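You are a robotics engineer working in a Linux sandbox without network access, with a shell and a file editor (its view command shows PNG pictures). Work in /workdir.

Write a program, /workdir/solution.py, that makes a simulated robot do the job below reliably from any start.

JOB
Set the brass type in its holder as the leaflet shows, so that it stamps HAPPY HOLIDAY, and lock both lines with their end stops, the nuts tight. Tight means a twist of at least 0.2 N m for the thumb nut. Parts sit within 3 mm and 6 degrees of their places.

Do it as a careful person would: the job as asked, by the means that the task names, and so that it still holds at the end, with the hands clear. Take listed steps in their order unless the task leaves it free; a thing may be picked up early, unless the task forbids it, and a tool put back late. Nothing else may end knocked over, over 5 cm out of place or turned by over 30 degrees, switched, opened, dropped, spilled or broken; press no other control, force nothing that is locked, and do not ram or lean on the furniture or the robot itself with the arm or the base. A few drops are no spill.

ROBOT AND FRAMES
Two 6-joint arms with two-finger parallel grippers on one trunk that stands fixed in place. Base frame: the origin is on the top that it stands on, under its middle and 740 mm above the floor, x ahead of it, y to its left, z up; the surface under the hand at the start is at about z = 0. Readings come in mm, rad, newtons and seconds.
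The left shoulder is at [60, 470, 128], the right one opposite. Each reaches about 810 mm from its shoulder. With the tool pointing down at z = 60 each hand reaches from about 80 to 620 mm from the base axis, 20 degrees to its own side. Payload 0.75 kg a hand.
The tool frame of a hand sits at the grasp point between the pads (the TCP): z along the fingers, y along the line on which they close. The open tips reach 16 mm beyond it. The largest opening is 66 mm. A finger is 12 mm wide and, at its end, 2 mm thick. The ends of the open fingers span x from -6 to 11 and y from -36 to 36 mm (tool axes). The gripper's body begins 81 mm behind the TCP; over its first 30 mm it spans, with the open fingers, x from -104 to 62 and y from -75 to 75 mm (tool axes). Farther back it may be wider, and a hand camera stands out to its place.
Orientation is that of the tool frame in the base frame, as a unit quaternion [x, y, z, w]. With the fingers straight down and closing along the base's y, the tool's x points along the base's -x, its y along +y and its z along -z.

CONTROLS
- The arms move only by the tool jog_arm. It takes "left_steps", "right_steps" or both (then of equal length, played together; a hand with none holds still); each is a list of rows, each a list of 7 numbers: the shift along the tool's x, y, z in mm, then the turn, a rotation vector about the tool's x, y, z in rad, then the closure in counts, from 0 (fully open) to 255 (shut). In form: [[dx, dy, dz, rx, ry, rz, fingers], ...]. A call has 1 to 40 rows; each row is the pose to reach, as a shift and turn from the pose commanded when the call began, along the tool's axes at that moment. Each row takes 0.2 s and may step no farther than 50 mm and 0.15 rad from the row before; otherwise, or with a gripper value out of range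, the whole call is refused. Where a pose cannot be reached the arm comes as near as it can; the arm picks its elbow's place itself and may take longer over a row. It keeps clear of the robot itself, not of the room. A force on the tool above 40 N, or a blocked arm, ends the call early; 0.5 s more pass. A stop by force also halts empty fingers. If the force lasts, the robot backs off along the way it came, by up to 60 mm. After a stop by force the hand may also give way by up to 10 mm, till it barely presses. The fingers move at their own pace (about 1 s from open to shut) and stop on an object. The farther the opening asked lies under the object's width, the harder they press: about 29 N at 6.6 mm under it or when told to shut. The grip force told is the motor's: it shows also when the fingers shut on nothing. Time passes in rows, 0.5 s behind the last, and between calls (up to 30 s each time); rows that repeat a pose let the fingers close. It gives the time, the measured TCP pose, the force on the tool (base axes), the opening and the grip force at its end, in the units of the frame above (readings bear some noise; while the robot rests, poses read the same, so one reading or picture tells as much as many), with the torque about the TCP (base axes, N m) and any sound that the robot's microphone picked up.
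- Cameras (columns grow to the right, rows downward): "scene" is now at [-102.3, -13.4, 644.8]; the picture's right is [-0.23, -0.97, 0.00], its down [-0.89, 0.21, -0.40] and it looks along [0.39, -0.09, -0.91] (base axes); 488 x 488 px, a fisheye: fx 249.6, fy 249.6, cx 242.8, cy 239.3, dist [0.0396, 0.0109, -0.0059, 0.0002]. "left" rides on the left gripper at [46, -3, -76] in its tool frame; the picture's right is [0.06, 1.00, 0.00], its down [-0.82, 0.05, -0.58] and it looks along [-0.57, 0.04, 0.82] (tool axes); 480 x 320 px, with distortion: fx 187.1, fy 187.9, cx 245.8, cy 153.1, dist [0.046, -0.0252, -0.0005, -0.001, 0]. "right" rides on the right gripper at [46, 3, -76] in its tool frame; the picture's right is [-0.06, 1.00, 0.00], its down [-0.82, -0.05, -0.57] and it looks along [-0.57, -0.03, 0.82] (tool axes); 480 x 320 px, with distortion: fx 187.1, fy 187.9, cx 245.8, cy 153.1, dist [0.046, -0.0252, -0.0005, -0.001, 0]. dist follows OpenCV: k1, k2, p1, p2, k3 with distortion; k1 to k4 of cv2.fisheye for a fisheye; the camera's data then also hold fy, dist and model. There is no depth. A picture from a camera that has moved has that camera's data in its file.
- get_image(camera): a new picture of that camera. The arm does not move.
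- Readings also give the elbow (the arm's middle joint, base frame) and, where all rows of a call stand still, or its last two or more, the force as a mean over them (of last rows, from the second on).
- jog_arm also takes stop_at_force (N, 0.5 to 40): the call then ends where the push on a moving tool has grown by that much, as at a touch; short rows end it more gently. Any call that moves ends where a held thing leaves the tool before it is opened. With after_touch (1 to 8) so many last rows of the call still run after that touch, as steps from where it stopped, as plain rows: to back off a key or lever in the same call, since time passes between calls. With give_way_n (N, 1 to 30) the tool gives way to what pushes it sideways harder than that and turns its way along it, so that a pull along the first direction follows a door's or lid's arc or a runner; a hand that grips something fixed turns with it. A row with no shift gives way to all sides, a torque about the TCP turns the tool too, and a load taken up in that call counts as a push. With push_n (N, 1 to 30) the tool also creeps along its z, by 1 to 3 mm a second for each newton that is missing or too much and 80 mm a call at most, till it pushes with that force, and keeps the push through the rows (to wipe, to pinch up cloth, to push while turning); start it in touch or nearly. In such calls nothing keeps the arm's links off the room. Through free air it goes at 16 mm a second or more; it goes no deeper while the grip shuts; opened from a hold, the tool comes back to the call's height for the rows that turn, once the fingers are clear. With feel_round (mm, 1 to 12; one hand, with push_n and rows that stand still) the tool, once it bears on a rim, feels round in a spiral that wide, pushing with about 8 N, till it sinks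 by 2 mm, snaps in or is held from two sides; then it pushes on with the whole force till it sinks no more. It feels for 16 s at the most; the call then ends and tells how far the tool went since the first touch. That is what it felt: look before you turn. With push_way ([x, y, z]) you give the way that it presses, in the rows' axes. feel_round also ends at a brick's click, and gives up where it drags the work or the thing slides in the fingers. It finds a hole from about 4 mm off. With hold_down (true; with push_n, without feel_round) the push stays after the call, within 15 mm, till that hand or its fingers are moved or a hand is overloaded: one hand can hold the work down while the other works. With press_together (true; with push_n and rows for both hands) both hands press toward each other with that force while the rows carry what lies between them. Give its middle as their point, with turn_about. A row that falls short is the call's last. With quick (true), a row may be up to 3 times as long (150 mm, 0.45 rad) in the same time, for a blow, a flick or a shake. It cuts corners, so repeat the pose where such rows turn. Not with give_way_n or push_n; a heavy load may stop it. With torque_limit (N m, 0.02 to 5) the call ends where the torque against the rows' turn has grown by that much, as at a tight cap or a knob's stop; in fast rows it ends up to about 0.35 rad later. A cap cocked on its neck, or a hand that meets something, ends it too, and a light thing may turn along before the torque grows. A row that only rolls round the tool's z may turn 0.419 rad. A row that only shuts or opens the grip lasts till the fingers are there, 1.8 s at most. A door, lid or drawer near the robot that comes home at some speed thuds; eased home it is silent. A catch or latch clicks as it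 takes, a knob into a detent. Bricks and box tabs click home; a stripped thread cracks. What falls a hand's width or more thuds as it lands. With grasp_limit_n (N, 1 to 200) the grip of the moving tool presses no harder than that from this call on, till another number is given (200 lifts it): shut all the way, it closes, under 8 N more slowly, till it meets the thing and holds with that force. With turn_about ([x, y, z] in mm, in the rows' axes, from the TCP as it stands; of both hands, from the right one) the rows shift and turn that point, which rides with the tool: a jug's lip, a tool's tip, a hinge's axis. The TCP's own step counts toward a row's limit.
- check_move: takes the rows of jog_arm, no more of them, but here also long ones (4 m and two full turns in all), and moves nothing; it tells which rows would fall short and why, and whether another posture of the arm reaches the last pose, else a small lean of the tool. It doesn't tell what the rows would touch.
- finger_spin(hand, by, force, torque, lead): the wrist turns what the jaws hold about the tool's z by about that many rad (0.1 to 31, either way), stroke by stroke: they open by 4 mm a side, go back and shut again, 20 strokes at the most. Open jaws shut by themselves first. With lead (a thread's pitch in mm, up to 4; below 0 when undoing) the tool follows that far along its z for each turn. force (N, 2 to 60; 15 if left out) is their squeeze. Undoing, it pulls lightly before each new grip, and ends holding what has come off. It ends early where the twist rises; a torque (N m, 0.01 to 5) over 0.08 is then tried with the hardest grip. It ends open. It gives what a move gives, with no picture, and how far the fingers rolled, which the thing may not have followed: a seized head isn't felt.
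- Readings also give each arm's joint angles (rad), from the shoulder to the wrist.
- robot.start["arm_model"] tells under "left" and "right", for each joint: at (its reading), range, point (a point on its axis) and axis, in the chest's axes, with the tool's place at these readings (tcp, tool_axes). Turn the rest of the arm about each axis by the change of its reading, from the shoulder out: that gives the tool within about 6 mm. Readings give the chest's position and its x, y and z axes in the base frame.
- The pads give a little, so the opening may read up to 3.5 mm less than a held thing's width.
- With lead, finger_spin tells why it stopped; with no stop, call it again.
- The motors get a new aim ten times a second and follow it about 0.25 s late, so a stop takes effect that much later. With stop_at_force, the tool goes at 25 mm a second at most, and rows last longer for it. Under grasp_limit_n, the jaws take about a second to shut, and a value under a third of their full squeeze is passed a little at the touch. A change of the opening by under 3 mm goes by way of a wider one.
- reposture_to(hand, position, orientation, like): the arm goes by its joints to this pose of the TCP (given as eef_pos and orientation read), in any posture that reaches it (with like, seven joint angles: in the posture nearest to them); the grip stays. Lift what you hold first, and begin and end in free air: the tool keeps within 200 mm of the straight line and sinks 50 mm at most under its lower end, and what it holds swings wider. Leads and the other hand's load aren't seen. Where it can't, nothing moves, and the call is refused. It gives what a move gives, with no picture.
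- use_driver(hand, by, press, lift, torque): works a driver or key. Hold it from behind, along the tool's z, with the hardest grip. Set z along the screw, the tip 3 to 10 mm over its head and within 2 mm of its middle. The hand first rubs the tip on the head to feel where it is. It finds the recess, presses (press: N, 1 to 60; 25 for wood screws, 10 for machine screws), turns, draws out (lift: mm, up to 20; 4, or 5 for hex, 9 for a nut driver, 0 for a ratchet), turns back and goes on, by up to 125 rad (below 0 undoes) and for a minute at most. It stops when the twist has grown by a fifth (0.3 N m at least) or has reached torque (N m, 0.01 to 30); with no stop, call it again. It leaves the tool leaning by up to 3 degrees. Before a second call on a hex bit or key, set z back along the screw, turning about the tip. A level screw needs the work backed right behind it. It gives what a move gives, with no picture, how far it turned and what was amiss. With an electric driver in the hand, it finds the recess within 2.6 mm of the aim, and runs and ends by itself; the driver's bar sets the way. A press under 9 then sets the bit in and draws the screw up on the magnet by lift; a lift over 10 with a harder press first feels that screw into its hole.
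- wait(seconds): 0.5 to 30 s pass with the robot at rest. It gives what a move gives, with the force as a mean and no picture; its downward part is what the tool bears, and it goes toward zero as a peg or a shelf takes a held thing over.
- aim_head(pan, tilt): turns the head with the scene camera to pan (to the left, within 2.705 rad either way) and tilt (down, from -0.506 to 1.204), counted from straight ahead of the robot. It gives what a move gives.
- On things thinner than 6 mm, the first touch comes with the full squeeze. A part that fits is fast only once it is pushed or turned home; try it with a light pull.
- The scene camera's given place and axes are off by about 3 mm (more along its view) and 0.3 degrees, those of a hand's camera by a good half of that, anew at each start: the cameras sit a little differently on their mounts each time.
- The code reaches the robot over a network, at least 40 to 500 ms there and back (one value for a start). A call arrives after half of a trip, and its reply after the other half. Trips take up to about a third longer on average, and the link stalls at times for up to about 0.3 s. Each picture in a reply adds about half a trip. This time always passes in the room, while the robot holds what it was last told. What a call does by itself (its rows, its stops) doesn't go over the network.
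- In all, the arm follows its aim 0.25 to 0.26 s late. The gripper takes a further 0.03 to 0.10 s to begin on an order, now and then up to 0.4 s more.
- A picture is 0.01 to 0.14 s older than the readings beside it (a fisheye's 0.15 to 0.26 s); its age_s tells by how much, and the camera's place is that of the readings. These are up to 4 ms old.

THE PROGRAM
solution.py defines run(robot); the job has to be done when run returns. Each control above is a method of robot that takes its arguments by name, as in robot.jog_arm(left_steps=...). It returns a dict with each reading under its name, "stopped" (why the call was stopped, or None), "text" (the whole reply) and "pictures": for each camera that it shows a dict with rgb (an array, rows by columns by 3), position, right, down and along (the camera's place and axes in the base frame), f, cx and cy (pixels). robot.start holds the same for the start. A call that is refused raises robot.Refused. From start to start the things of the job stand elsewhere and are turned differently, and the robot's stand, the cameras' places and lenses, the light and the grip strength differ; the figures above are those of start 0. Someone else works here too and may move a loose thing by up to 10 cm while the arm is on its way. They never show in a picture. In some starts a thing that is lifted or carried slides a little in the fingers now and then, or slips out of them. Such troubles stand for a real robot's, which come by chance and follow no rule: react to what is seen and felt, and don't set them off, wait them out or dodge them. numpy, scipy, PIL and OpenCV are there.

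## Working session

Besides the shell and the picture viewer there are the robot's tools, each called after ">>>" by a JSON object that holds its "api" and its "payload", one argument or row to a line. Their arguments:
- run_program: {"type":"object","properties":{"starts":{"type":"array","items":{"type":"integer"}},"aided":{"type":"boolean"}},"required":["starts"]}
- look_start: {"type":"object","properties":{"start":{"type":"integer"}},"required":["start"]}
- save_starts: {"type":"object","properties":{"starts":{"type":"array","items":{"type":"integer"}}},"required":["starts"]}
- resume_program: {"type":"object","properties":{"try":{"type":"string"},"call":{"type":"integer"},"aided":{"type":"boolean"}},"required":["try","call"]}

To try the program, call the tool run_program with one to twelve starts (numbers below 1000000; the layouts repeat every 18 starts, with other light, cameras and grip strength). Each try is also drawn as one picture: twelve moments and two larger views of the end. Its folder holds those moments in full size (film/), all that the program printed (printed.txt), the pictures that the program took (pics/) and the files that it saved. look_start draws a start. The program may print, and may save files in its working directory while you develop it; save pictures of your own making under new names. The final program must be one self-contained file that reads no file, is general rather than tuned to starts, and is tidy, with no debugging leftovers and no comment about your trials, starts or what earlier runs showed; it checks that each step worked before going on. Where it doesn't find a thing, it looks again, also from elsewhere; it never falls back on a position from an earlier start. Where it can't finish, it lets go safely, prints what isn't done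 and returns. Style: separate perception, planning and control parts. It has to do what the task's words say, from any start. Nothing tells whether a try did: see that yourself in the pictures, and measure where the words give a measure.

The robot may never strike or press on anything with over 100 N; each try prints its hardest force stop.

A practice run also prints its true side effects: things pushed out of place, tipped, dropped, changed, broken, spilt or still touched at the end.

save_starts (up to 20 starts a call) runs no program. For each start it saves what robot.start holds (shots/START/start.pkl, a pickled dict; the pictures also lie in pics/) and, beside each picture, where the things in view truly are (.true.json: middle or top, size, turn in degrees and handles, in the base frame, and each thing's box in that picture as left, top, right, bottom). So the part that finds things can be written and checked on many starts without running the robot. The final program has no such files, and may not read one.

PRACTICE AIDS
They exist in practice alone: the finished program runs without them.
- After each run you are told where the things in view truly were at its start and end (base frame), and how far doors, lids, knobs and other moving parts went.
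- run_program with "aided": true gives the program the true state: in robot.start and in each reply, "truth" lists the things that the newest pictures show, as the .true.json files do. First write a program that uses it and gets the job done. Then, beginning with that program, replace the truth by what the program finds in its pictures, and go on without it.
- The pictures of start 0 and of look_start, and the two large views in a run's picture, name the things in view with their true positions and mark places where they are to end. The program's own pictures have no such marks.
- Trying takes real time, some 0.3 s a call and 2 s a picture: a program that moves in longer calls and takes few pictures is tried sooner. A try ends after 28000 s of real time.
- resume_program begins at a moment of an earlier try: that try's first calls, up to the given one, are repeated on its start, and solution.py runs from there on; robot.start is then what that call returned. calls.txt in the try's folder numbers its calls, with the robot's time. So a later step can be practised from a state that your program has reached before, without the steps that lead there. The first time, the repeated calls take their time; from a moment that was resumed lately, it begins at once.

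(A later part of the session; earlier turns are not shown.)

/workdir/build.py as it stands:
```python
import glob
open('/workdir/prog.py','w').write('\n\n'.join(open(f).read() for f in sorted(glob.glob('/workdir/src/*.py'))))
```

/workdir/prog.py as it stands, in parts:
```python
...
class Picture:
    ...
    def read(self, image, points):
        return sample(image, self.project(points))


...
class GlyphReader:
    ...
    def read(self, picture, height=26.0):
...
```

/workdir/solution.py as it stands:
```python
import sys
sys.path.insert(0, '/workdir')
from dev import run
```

```bash
cd /workdir && cat src/7_job.py | head -420
```

```text
# =============================================================================
# Control: getting about and looking
# =============================================================================

TIME_ALLOWED = 6000.0  # seconds, after which the job is given up
FROM_ABOVE = {"tilts": (17,), "aim": (0, 0, 74)}
FROM_ASLANT = [{"tilts": (tilt,), "aim": (x, 0, z)}
               for tilt, x, z in ((-34, 20, 34), (-24, -8, 44), (-12, -40, 47), (0, -76, 42))]


class Scout:
    """Takes the cameras to where they see, and keeps the Atlas up to date."""

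    def __init__(self, robot):
        self.robot = robot
        self.atlas = Atlas({side: Chain(robot.start, side) for side in SIDES})
        self.planner = Planner(self.atlas)
        self.arms = {side: Arm(robot, side, self.atlas) for side in SIDES}

    @property
    def has_time(self):
        return max(arm.time for arm in self.arms.values()) < TIME_ALLOWED

    def _route(self, side, start, goal, opening, *lead_in):
        """The first of the planner's routes that the robot finds no fault with, or None."""
        routes = itertools.islice(self.planner.routes(side, start, goal, opening), 3)
        return next((path for path in routes if self.arms[side].can_follow(*lead_in, path)), None)

    def _route_from_here(self, side, goal):
        for other in SIDES:
            if other != side:
                self.park(other)
        return self._route(side, self.arms[side].pose, goal, self.arms[side].opening)

    def can_make(self, move):
        start, goal = (tool_pose(pose, move.grasp) for pose in (move.start, move.goal))
        there = self._route_from_here(move.side, start)
        return bool(there and self._route(move.side, start, goal, move.grasp.width, there))

    def try_travel(self, side, goal):
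        """Takes a hand to a pose, with the other one parked. Tells whether there was a route."""
        path = self._route_from_here(side, goal)
        if path:
            self.arms[side].follow(path)
        return bool(path)

    def travel(self, side, goal):
        if not self.try_travel(side, goal):
            raise Mishap(f"no route for the {side} hand")

    def park(self, side):
        arm, home = self.arms[side], self.planner.parking(side)
        if apart(arm.pose[:3, 3], home[:3, 3]) > 60:
            path = self.atlas.table and self._route(side, arm.pose, home, WIDE_OPEN)
            arm.follow(path or self.planner.retreat(side, arm.pose))
        arm.pin_command()

    def look_at(self, point, earlier=None, **wishes):
        """A picture of a point from the best pose that can be reached, or None."""
        earlier = [] if earlier is None else earlier
        for side, tool in itertools.islice(self.planner.views(point, earlier=earlier, **wishes), 8):
            if self.try_travel(side, tool):
                earlier.append(tool)
                picture = self.arms[side].picture()
                self.atlas.absorb(picture)
                return picture
        earlier.append(np.eye(4))
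        return None

    def view_table(self):
        for side in SIDES:
            self.park(side)
        for pan, tilt in ((0, 1.0), (0.2, 1.15), (-0.2, 0.85)):
            self.robot.aim_head(pan=pan, tilt=tilt)
            self.robot.wait(seconds=0.5)
            table = TableView(Picture(self.robot.get_image(camera="scene")["pictures"]["scene"]))
            if ((table.holder is not None or self.atlas.holder)
                    and (table.leaflet is not None or self.atlas.leaflet is not None)):
                self.atlas.take_table(table)
                return
        raise Mishap("the holder and the leaflet are not to be seen")

    def calibrate(self, side):
        """Looks at some type and at the holder from several sides, to learn an arm's errors."""
        point, earlier = self.planner.practice_point(side), []
        for tilts, distance, margin in (((0,), 100, 25), ((20,), 90, 20), ((-20,), 75, 12),
                                        ((0, 10), 68, 5)):
            self.look_at(point, earlier, sides=[side], tilts=tilts, aim=(0, 0, distance),
                         margin=margin)
        earlier = []
        for x in (-65, -40, -90, -65, -65):
            self.look_at(carry(self.atlas.holder.pose, (x, 0, RAIL_TOP)), earlier, sides=[side])
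            if self.atlas.words_seen(side) >= 9:
                break
        if self.atlas.words_seen(side) < 4:
            raise Mishap(f"the {side} hand does not find the holder where it should be")

    def look_at_hints(self):
        """Has a close look, or two, at each thing that is not known yet."""
        def worth_a_look(hint):
            stops = sum(part.kind == "stop" for part in self.atlas.known())
            return len(hint.views) < 2 and (hint.kind != "stop" or stops < len(LINES))

        while hints := list(filter(worth_a_look, self.atlas.unexplained())):
            hint = min(hints, key=lambda hint: (hint.kind, min(
                apart(hint.state, arm.pose[:3, 3]) for arm in self.arms.values())))
            self.look_at(hint.state[:3], hint.views)

    def look_aslant(self, point, yaw):
        """A picture of the side of a thing that faces away from a yaw, or None."""
        yaws = np.degrees(yaw) + np.array([0, -25, 25])
        pictures = (self.look_at(point, yaws=yaws, **stance) for stance in FROM_ASLANT)
        return next(filter(None, pictures), None)

    def examine(self, hint):
        """Finds out from all sides how a thing lies that is not on its foot, and notes the part."""
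        floor = self.atlas.ground(hint.state)[0]
        point = np.r_[hint.state[:2], floor + 15]
        picture = (self.look_at(point, hint.views, **FROM_ABOVE)
                   or self.look_at(point, hint.views))
        if hint not in self.atlas.unexplained():
            return
        outlines = find_outlines(picture, hint.kind, point, self.atlas.known()) if picture else []
        if not outlines:
            self.atlas.hints.remove(hint)
            return
        pose = outlines[0][0]
        hint.state[:2] = pose[:2, 3]
        pictures = [self.look_aslant(pose[:3, 3] - (0, 0, 5), yaw_of(pose) + turn)
                    for turn in np.arange(4) * np.pi / 2]
        if hint not in self.atlas.unexplained():
            return
        pose, size = find_fallen([picture, *filter(None, pictures)], hint.kind, outlines[0],
                                 self.atlas.ground(hint.state)[0], self.atlas.known())
        if size.min() > 6:
            hint.state[:2] = pose[:2, 3]
            self.atlas.parts.append(Part.at(hint.kind, pose, size=tuple(size), posture="lying"))
        else:
            self.atlas.hints.remove(hint)

    def look_for_strays(self, point, kinds):
        """Looks down on a place for blocks or stops that the head's camera has not told apart."""
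        picture = kinds and self.look_at(point, **FROM_ABOVE)
        for kind in kinds if picture else ():
            for pose, _ in find_outlines(picture, kind, point, self.atlas.known()):
                if all(apart(pose[:3, 3], hint.state) > 20 for hint in self.atlas.unexplained()):
                    self.atlas.expect(kind, pose)


# =============================================================================
# Control: taking parts and putting them in their places
# =============================================================================

MOST_SLIDE = {"stop": 2.5, "nut": 1.6}
AROUND_STUD = ((0, 0), (0.9, 0), (-0.9, 0), (0, 0.9), (0, -0.9), (1.8, 0), (-1.8, 0))

Load = namedtuple("Load", "side part grasp mark")


class Setter:
    """Carries out moves. Each step raises a Mishap if it did not work."""

    def __init__(self, scout):
        self.scout, self.atlas, self.planner = scout, scout.atlas, scout.planner
        self.load = None

    @property
    def arm(self):
        return self.scout.arms[self.load.side]

    def pick(self, move, must_see):
        """Takes a part. Tells False if a look from close by calls for a new plan."""
        arm, part, grasp = self.scout.arms[move.side], move.part, move.grasp
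        turn = inverse(part.pose) @ move.start
        self.scout.travel(move.side, aloft(tool_pose(move.start, grasp)))
        seen = self.atlas.absorb(arm.picture())
        if must_see and part.posture == "standing" and part not in seen:
            self.atlas.doubt(part)
            return False
        start, room = part.pose @ turn, Room(self.atlas, part, move.slack)
        if not self.planner.can_grasp(room, move.side, start, grasp, -0.8):
            return False
        tool = tool_pose(start, grasp)
        arm.set_fingers(grasp.width + 2 * grasp.gap)
        above = drawn_up(tool, part.state[2] + 10 + abs(grasp.way.tilt) / 8 - carry(tool, PINCH)[2])
        arm.go(above)
        arm.settle(above, tolerance=grasp.gap / 4)
        arm.go(tool, 6)
        if arm.miss(tool)[2] > -5.0:
            arm.settle(tool, tolerance=0.8)
        if arm.miss(tool)[2] < -3.5:
            raise Mishap(f"something is in the {move.side} hand's way")
        arm.set_fingers(0)
        self.atlas.forget(part)
        hold, offset = squeezed(inverse(arm.pose) @ start, grasp.hold), np.eye(4)
        if grasp.rough:
            grasp = grasp._replace(width=max(arm.opening + 1, 10.5))
        elif part.kind in GLYPHS:
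            offset = find_mark(arm.picture(), part.kind, arm.pose @ hold)
        if offset is None or not -4 < arm.opening - grasp.width < 1:
            arm.set_fingers(move.grasp.width + 2 * grasp.gap)
            raise Mishap(f"{part.kind} is not between the fingers as it should be")
        grasp = grasp._replace(hold=hold @ frame(0.6 * offset[:3, 3]))
        self.load = Load(move.side, part, grasp, hold @ offset)
        return True

    def is_holding(self):
        return self.load is not None and self.arm.opening > self.load.grasp.width / 2

    def has_slid(self):
        """Whether the held part has left the place that it had between the fingers."""
        _, part, grasp, mark = self.load
        picture = self.arm.picture()
        self.atlas.absorb_words(picture)
        if not self.is_holding():
            raise Mishap(f"{part.kind} has slipped out")
        offset = find_mark(picture, part.kind, self.arm.pose @ mark)
        if offset is None:
            return part.kind in GLYPHS
        if part.kind in HOLES:
            grasp = grasp._replace(hold=mark @ frame(offset[:3, 3] / 2))
            self.load = self.load._replace(grasp=grasp)
        return apart(offset[:3, 3], (0, 0)) > MOST_SLIDE.get(part.kind, 1.4)

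    def let_go(self, gap):
        """Lets go of the held part and rises. A stop that stands on its edge is pushed over."""
        arm, (_, part, grasp, _) = self.arm, self.load
        arm.relax()
        arm.set_fingers(grasp.width + 2 * gap)
        self.load = None
        if part.kind == "stop" and grasp.width < 15:
            at_its_top = raised(arm.pose, 16 - carry(arm.pose, (0, 0, FINGERTIP))[2])
            arm.go(at_its_top)
            arm.go(at_its_top @ frame((0, gap + 17, 0)), 4)
        arm.rise()
        arm.set_fingers(WIDE_OPEN)

    def put_down(self, goal):
        """Puts the held part down. Tells False if it could not get there, or the spot is taken."""
        arm, (side, part, grasp, _) = self.arm, self.load
        tool = tool_pose(goal, grasp)
        if not self.scout.try_travel(side, aloft(tool)):
            return False
        self.atlas.absorb(arm.picture())
        if not self.planner.is_free(part, goal[:3, 3]):
            return False
        arm.go(raised(tool, 6))
        arm.go(raised(tool, -2), 3)
        self.let_go(7)
        self.atlas.expect(part.kind, goal)
        if part.kind == "block" and goal[2, 2] > 0.9:
            self.atlas.add(Part.at(part.kind, goal, size=part.size, posture=part.posture))
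        self.atlas.absorb(arm.picture())
        return True

    def put_aside(self):
        """Puts the held part on a bare spot, where it comes to rest squarely. Gives that pose."""
        side, part, grasp, _ = self.load
        self.arm.rise()
        for pose in self.planner.aside(side, part, grasp, self.arm.pose[:3, 3]):
            if self.put_down(pose):
                return pose
        self.scout.park(side)
        raise Mishap(f"no spot to put {part.kind} on")

    def turn_nut_over(self, slot):
        """Puts the held nut down and tips it twice the same way, first onto its rim."""
        pose, sizes = self.put_aside(), [SIZE["nut"], SIZE["nut"][::-1]]
        for _ in range(4):
            nut = Part.at("block", pose, size=sizes[0], posture="lying")
            self.atlas.add(nut)
            moves = itertools.islice(self.planner.moves([nut], slot), 20)
            move = next(filter(self.scout.can_make, moves), None)
            if not (move and self.pick(move, must_see=False) and self.put_down(move.goal)):
                return
            pose = move.goal
            if pose[2, 2] < 0.5:
                x, y, _ = carry(pose, (0, 0, -sizes.pop(0)[2] / 2))
                pose = level(x, y, nut.size[0], np.arctan2(-pose[1, 2], -pose[0, 2]))
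            if not sizes:
                return

    def insert(self, place, hover, tries, is_home=lambda height: True):
        """Lowers the held part to a place in the holder's frame, shifted by each of the tries.

        Gives how high it then stands above the place, or None if it had slid in the fingers.
        """
        arm, (side, part, _, _) = self.arm, self.load

        def held_at(x, y, z):
            return tool_pose(self.atlas.holder.pose @ frame((x, y, z)) @ place, self.load.grasp)

        self.scout.travel(side, held_at(-3 * (part.kind in GLYPHS), 0, hover + 11))
        for x, y in tries:
            if self.has_slid():
                return None
            foot = carry(self.load.grasp.hold, (0, 0, -part.size[2]))
            arm.go(held_at(x, y, hover), 5)
            arm.settle(held_at(x, y, hover), foot, 0.45)
            for z in (hover - 10, -2.5) if hover > 12 else (-2.5,):
                arm.go(held_at(x, y, z), 3)
                height = -arm.miss(held_at(x, y, 0), foot)[2]
                if height > hover - 6.5:
                    break
            if height < max(3.0, hover / 4) and is_home(height):
                return height
            arm.go(held_at(x, y, hover + 3), 5)
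        raise Mishap(f"{part.kind} does not go into its place")

    def set_type(self, slot, line_end):
        """Sets a piece of type a little short of its place, and slides it home."""
        arm, grasp = self.arm, self.load.grasp
        place = frame((line_end - 3.5, 0, 0)) @ slot.place
        height = self.insert(place, 8.5, ((0, 0), (-1, 1.3), (-1, -1.3)))
        if height is None:
            return False
        home = frame((5, 0, height + 0.3)) @ slot.place
        arm.go(tool_pose(self.atlas.holder.pose @ home, grasp), 2)
        self.let_go(4)
        return True

    def set_stop(self, slot):
        if self.insert(slot.place, STUD_TOP - PLATE_TOP + 3.5, AROUND_STUD) is None:
            return False
        self.let_go(4)
        return True

    def set_nut(self, slot, goal):
        """Puts a nut on its stud and screws it down. One that slides right down is upside down."""
        arm, side = self.arm, self.load.side
        place = slot.place @ level(0, 0, 0, yaw_of(goal) - self.atlas.holder.state[3])
        last = self.planner.stroke(side, self.planner.on_nut(side, slot))[1]

        def takes_thread(height):
            arm.roll(last - arm.wrist_roll)
            if arm.is_held_down():
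                return True
            if height < 0:
                self.turn_nut_over(slot)
                raise Mishap("the nut was upside down")
            return False

        if self.insert(raised(place, NUT_TRAVEL - 1.5), 6.0, AROUND_STUD, takes_thread) is None:
            return False
        self.load = None
        self.screw_down(side, slot)
        return True

    def go_on_with_nut(self, slot):
        """Tightens a nut that is on its stud already. Gives the side that did it."""
        side = min(SIDES, key=lambda side: self.planner.strain(
            side, self.planner.on_nut(side, slot)))
        self.scout.travel(side, aloft(self.planner.on_nut(side, slot)))
        self.screw_down(side, slot)
        return side

    def screw_down(self, side, slot):
        """Runs a nut down its stud, stroke by stroke, and tightens it."""
        arm, tool = self.scout.arms[side], self.planner.on_nut(side, slot)
        first, last = self.planner.stroke(side, tool)

        def grip(roll):
            arm.roll(roll - arm.wrist_roll)
            turned = tool @ level(0, 0, 0, roll - arm.chain.joints(tool)[5])
            arm.go(turned, 6)
            arm.settle(turned, (0, 0, PINCH[2]), 1.2)
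            arm.set_fingers(0)
            if abs(arm.opening - SIZE["nut"][0]) > 4:
                raise Mishap("the nut is not between the fingers")

        resists = False
        for _ in range(int(2 * np.pi * (NUT_TRAVEL + 4) / NUT_PITCH / max(last - first, 1))):
            arm.set_fingers(CLEAR_OF_NUT)
            if resists:
                arm.rise()
                grip(np.clip(arm.wrist_roll, first, last - 1.0))
                tight = self.tighten(arm)
                arm.set_fingers(CLEAR_OF_NUT)
                if tight:
                    arm.rise()
                    arm.set_fingers(WIDE_OPEN)
                    return
            grip(first)
            resists = arm.roll(last - first, 0.24, torque_limit=0.1) is None
        raise Mishap("the nut does not get tight")

    @staticmethod
    def tighten(arm):
        """Turns in small steps till the twist is there or the pads slip. Tells if it was enough."""
        twists, best = [], 0.0
        while len(twists) < 20 and best < TWIST_WANTED:
            twist = arm.roll(0.045, 0.016)
            if twist is None:
                raise Mishap("the hand was stopped on the nut")
            twists.append(twist)
            best = max(best, sum(twists[-3:]) / 3)
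        arm.roll(-0.02, 0.016)
        return best > TWIST_ENOUGH


# =============================================================================
# Control: the job
# =============================================================================

class Job:
    """Fills one slot after the other, checks each, and starts afresh after a mishap."""

    MOST_TRIES = 16

    def __init__(self, robot):
        self.scout = Scout(robot)
        self.atlas, self.planner = self.scout.atlas, self.scout.planner
        self.setter = Setter(self.scout)
        self.slots = job_slots()
        self.tries = [0] * len(self.slots)
        self.tried_grips, self.unsearched = [], []
        self.lines_checked = False

    def open_slots(self):
        return [index for index in range(len(self.slots)) if index not in self.atlas.seated]
```

```bash
cd /workdir && cat src/7_job.py | tail -n +421
```

```text
    def line_of(self, index):
        """The slots of type in a slot's channel."""
        return [other for other, slot in enumerate(self.slots)
                if slot.kind in GLYPHS and slot.place[1, 3] == self.slots[index].place[1, 3]]

    # ----- checking

    def offset_of(self, picture, index):
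        """How a slot's part lies from its place, or None if the picture does not show it there."""
        kind, pose = self.slots[index].kind, self.atlas.holder.pose @ self.slots[index].place
        if kind == "stop":
            match = find_stop(picture, pose, 3, on_steel=True)
            return match and inverse(pose) @ match.pose
        return find_mark(picture, kind, pose, (0, 1, 5) if kind in GLYPHS else (0, 1))

    def check(self, indices, picture=None):
        """Looks at seated parts, from several sides if need be. Gives those that are amiss."""
        amiss, views = list(indices), {index: [] for index in indices}
        while amiss:
            for index in list(amiss) if picture else []:
                pose = self.atlas.holder.pose @ self.slots[index].place
                if picture.range_to(pose[:3, 3]) < 190 and picture.shows(carry(pose, ring(11))):
                    offset = self.offset_of(picture, index)
                    kind = self.slots[index].kind
                    if (offset is not None
                            and apart(offset[:3, 3], (0, 0)) < (3.5 if kind == "stop" else 2.4)
                            and abs(yaw_of(offset)) < np.radians(12 if kind == "O" else 5)):
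                        self.atlas.seated[index].state[:2] = (pose @ offset)[:2, 3]
                        amiss.remove(index)
            index = next((index for index in amiss if len(views[index]) < 2), None)
            if index is None:
                break
            picture = self.scout.look_at(self.atlas.seated[index].state[:3], views[index])
        return amiss

    def has_nut(self, slot):
        """Whether there is a nut on a slot's stud, at any height."""
        pose, views = raised(self.atlas.holder.pose @ slot.place, NUT_TRAVEL / 2), []
        pictures = (self.scout.look_at(pose[:3, 3], views) for _ in range(2))
        return any(picture and find_nut(picture, pose, 3) for picture in pictures)

    def reopen(self, index):
        """Counts a slot's part as loose again, and the type that follows it in its line."""
        later = [other for other in self.line_of(index) if other > index]
        for other in [index] + later:
            if part := self.atlas.seated.pop(other, None):
                self.atlas.expect(part.kind, part.pose)

    def check_type(self):
        """Checks the lines that have no stop yet."""
        unlocked = [self.line_of(index) for index in self.open_slots()
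                    if self.slots[index].kind == "stop"]
        for index in self.check([index for index in sum(unlocked, [])
                                 if index in self.atlas.seated]):
            self.reopen(index)

    def line_end(self, index):
        """How far the last piece of type in a slot's channel stands back from its place."""
        last = max((other for other in self.line_of(index) if other in self.atlas.seated),
                   default=None)
        if last is None:
            return 0.0
        x = carry(inverse(self.atlas.holder.pose), self.atlas.seated[last].state[:3])[0]
        return min(0.0, x - self.slots[last].place[0, 3])

    # ----- finding

    def missing(self):
        """The rough kinds of the parts that are needed and not known."""
        needed = Counter(self.slots[index].kind for index in self.open_slots())
        lacking = needed - Counter(part.kind for part in self.atlas.parts)
        return sorted({rough_kind(kind) for kind in lacking})

    def candidates(self, kind):
        parts = [part for part in self.atlas.parts if part.kind == kind]
        unread = [part for part in self.atlas.parts if part.kind == "block"]
        return parts or (unread if kind != "stop" else [])

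    def search(self, kind):
        """Looks for a part, ever more thoroughly, till one is known."""
        def examine_fallen():
            for hint in self.atlas.unexplained():
                if hint.kind == rough_kind(kind) and not self.candidates(kind):
                    self.scout.examine(hint)

        def sweep():
            while self.unsearched and self.scout.has_time and not self.candidates(kind):
                self.scout.look_for_strays(self.unsearched.pop(), [rough_kind(kind)])
                self.scout.look_at_hints()
                examine_fallen()

        for step in (self.scout.look_at_hints, self.scout.view_table, self.scout.look_at_hints,
                     examine_fallen, sweep):
            if self.candidates(kind):
                break
            step()
        return self.candidates(kind)

    def plan_search(self, point):
        """Lays out where to look for a missing part, from a point outward."""
        self.unsearched = sorted(self.planner.hiding_places(), key=lambda spot: -apart(spot, point))

    def stray(self):
        """A loose part that lies on the holder, the farthest from the bar first, or None."""
        for hint in self.atlas.unexplained():
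            if self.atlas.on_holder(hint.state) and hint.kind in self.missing():
                self.scout.examine(hint)
            elif self.atlas.on_holder(hint.state):
                self.atlas.hints.remove(hint)
        strays = [part for part in self.atlas.parts if self.atlas.on_holder(part.state)]
        return min(strays, default=None,
                   key=lambda part: carry(inverse(self.atlas.holder.pose), part.state[:3])[0])

    # ----- doing

    def advance(self, index):
        """Makes one move toward filling a slot."""
        slot, stray = self.slots[index], self.stray()
        if not stray and slot.kind == "nut" and self.tries[index] > 1 and self.has_nut(slot):
            self.confirm(index, self.setter.go_on_with_nut(slot))
        elif stray and stray.kind != slot.kind:
            self.make(index, self.choose(self.clearing_moves(stray)))
        else:
            parts = [stray] if stray else self.search(slot.kind)
            moves = itertools.chain(self.planner.moves(parts, slot),
                                    *map(self.clearing_moves, self.neighbours(parts)),
                                    self.planner.nudging_moves(parts, slot))
            self.make(index, self.choose(moves))

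    def neighbours(self, parts):
        """The parts that crowd some others, but for spare type, which has to stay where it is."""
        needed = [self.slots[index].kind for index in self.open_slots()] + ["block"]
        return [other for other in self.atlas.parts if other.kind in needed and any(
            0 < apart(other.state, part.state) < (other.size[0] + part.size[0]) / 2 + 20
            for part in parts)]

    def clearing_moves(self, part):
        """Moves that take a part out of the way."""
        slots = [self.slots[index] for index in self.open_slots()]
        its_slot = next((slot for slot in slots if slot.kind == part.kind), slots[0])
        yield from self.planner.moves([part], its_slot, to_slot=False)
        if self.atlas.on_holder(part.state):
            yield from self.planner.nudging_moves([part], its_slot)

    def make(self, index, move):
        if move is None:
            self.tried_grips.clear()
            raise Mishap(f"no way to bring {self.slots[index].kind} to its place")
        self.tried_grips.append((move.side, tool_pose(move.start, move.grasp)))
        if self.setter.pick(move, must_see=len(self.tried_grips) < 3):
            self.tried_grips.clear()
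            if move.final and self.set_part(index, move):
                self.confirm(index, move.side)
            elif move.final or not self.setter.put_down(move.goal):
                self.setter.put_aside()

    def choose(self, moves):
        """The first move that the robot can make, and whose grip has not just failed twice."""
        def failures(move):
            tool = tool_pose(move.start, move.grasp)
            return sum(side == move.side and apart(pose[:3, 3], tool[:3, 3]) < 5
                       and np.linalg.norm(turn_vector(pose[:3, :3] @ tool[:3, :3].T)) < 0.15
                       for side, pose in self.tried_grips)

        return next((move for move in itertools.islice(moves, 60)
                     if failures(move) < 2 and self.scout.can_make(move)), None)

    def confirm(self, index, side):
        slot = self.slots[index]
        self.atlas.seated[index] = Part.at(slot.kind, self.atlas.holder.pose @ slot.place)
        picture = self.scout.arms[side].picture()
        self.atlas.absorb(picture)
        if self.check([index], picture):
            self.reopen(index)
            raise Mishap(f"{slot.kind} does not sit in its place")

    def set_part(self, index, move):
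        slot = self.slots[index]
        if slot.kind == "nut":
            return self.setter.set_nut(slot, move.goal)
        if slot.kind == "stop":
            return self.setter.set_stop(slot)
        return self.setter.set_type(slot, self.line_end(index))

    def free_hands(self):
        if self.setter.is_holding():
            self.setter.put_aside()
        elif self.setter.load:
            self.plan_search(self.setter.arm.pose[:3, 3])
            self.setter.load = None
        for arm in self.scout.arms.values():
            if arm.closure == 255:
                arm.set_fingers(arm.opening + 10)
            arm.rise()
            arm.set_fingers(WIDE_OPEN)

    def start_afresh(self):
        self.free_hands()
        self.scout.view_table()
        self.check_type()
        self.scout.look_at_hints()
        for x in (-40, -135):
            self.scout.look_for_strays(carry(self.atlas.holder.pose, (x, 0, 25)), self.missing())
        self.scout.look_at_hints()

    def prepare(self):
        self.atlas.clear()
        self.free_hands()
        self.scout.view_table()
        self.plan_search(carry(self.atlas.holder.pose, (PLATE_MIDDLE, 0, 0)))
        for side in SIDES:
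            self.scout.calibrate(side)
        self.scout.look_at_hints()

    @staticmethod
    def attempt(step, *arguments):
        """Takes a step, and tells whether it worked. No fault may keep a hand from letting go."""
        try:
            step(*arguments)
        except Exception as mishap:
            print(f"Setback: {mishap}")
            return False
        return True

    def recover(self, step):
        """Takes a step that may need several attempts."""
        return any(self.attempt(step) for _ in range(4))

    def next_step(self, index):
        if self.slots[index].kind == "stop" and not self.lines_checked:
            self.check_type()
            self.lines_checked = self.open_slots()[0] == index
        else:
            self.tries[index] += 1
            self.advance(index)

    def work(self):
        while self.open_slots() and self.scout.has_time:
            index = self.open_slots()[0]
            if self.tries[index] == self.MOST_TRIES:
                return
            if not self.attempt(self.next_step, index):
                self.lines_checked = False
                if not self.recover(self.start_afresh):
                    return

    def check_result(self):
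        """Has a last look at the type and the nuts; a stop under its nut cannot have moved."""
        self.free_hands()
        for index in self.check([index for index in self.atlas.seated
                                 if self.slots[index].kind != "stop"]):
            del self.atlas.seated[index]

    def stand_clear(self):
        self.free_hands()
        for side in SIDES:
            self.scout.park(side)

    def finish(self):
        self.recover(self.check_result)
        self.recover(self.stand_clear)
        undone = [self.slots[index].kind for index in self.open_slots()]
        print("Not done: " + ", ".join(undone) if undone else "Both lines are set and locked.")


def run(robot):
    job = Job(robot)
    if job.recover(job.prepare):
        job.work()
    job.finish()
```

```bash
cd /workdir && python3 build.py && cp -r src src_bak6 && cp prog.py solution.py && python3 -c "
import ast,sys
s=open('solution.py').read(); ast.parse(s); print(len(s.splitlines()), max(map(len,s.splitlines())))
import re; print(re.findall(r'open\(|pickle|truth|/workdir', s))
" && python3 -m pyflakes solution.py 2>&1 | head; head -60 solution.py; cat sm.sh tr.sh
```

```text
2387 100
['open(', 'open(', 'open(']
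python3.13: No module named pyflakes
"""Sets brass type in its holder to stamp HAPPY HOLIDAY and locks both lines.

Lengths are in mm, angles in rad, poses are 4 x 4 matrices in the base frame.
"""
import functools
import itertools
from collections import Counter, namedtuple
from dataclasses import dataclass, field

import cv2
import numpy as np
from scipy.optimize import minimize
from scipy.spatial.transform import Rotation

# =============================================================================
# The job and its things
# =============================================================================

# The holder's frame lies on the table, under the middle of the end bar's inner face. Its x
# runs along the channels toward that bar, its y away from the robot. Each line is given, as
# in the leaflet, from the bar on, with the y of its channel.
LINES = (("*HAPPY*", 25.0), ("HOLIDAY", -25.0))
PLATE_SIZE, PLATE_MIDDLE, PLATE_TOP = (242.0, 119.0), -79.0, 12.0
RAIL_LENGTH, RAIL_TOP = 130.0, 18.0
STUD_X, STUD_TOP = -146.4, 30.0
BOLT_X, BOLT_Y = (-188.5, 33.0), 48.5
TRAY_FLOOR, TRAY_RIM = 5.0, 11.0
LEAFLET_WIDTH, LEAFLET_HEIGHT, LEAFLET_LEAN = 420.0, 258.0, np.radians(30)
LEAFLET_TO_WALL = 200.0  # at the least, from its foot
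BYSTANDER_HEIGHT = 100.0
NUT_PITCH, NUT_TRAVEL = 1.0, 6.0
TWIST_WANTED, TWIST_ENOUGH = 0.35, 0.26  # N m, with a margin for the wrist's own friction

# A part's frame lies in the middle of its top, with z up. Parts are set with the holder's axes.
TYPE_WIDTH = {"*": 14, "A": 18, "D": 17, "E": 15, "H": 17, "I": 10, "L": 14, "N": 18, "O": 18,
              "P": 15, "Y": 16}
SIZE = {kind: (width, 22.0, 23.0) for kind, width in TYPE_WIDTH.items()}
SIZE.update(stop=(70.0, 21.0, 10.0), nut=(26.0, 26.0, 12.0), block=(24.0, 24.0, 23.0))
SAME_WHEN_TURNED = {"*", "H", "I", "N", "O", "stop"}
TWINS = {"*", "A", "H", "P", "Y", "stop", "nut"}
GLYPH_RELIEF = 3.0

SIDES = ("left", "right")
FINGERTIP, PINCH = 16.0, np.array([2.5, 0.0, 12.0])

# The head's post and the arms' bases as upright cylinders: x, y, top, radius.
ROBOT_BODY = ([(0, 0, 55, 52), (0, 0, 140, 36), (-15, 0, 700, 24), (-45, 0, 700, 24)]
              + [(x, y, top, radius) for y in (-470, 470)
                 for x, top, radius in ((60, 12, 105), (60, 175, 70), (-40, 80, 60))])


def rough_kind(kind):
    """From afar, type and nuts are all blocks of brass."""
    return "stop" if kind == "stop" else "block"


def rot(axis, angle):
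    c, s = np.cos(angle), np.sin(angle)
    return np.array({"x": [[1, 0, 0], [0, c, -s], [0, s, c]],
                     "y": [[c, 0, s], [0, 1, 0], [-s, 0, c]],
#!/bin/bash
# sm.sh run [from] [n]: summary lines
./tr.sh $1 ${2:-0} ${4:-99999} "zzzz" | grep -E "EXAMINE|blocks|FALLEN|MISHAP|\] pick|TABLE|SURVEY|DROP|TRUTH|REPLAN|ASIDE|inserted|tight|SOUND" | grep -v "blocks \[\]" | head -${3:-50}
#!/bin/bash
# tr.sh run [from-call] [to-call] [exclude-regex]
awk -v a=${2:-0} -v b=${3:-99999} '{n=substr($1,2)+0; if ($1 ~ /^\[/) k=(n>=a&&n<=b); if (k) print}' /workdir/runs/$1/trace.txt | grep -Ev "${4:-picture|  seen|~~|\^\^}" | sed -E 's/array//g; s/ +/ /g; s/\[ /[/g; s/ \]/]/g; s/miss\(holder axes\)/miss/' | cut -c1-${W:-190}
```

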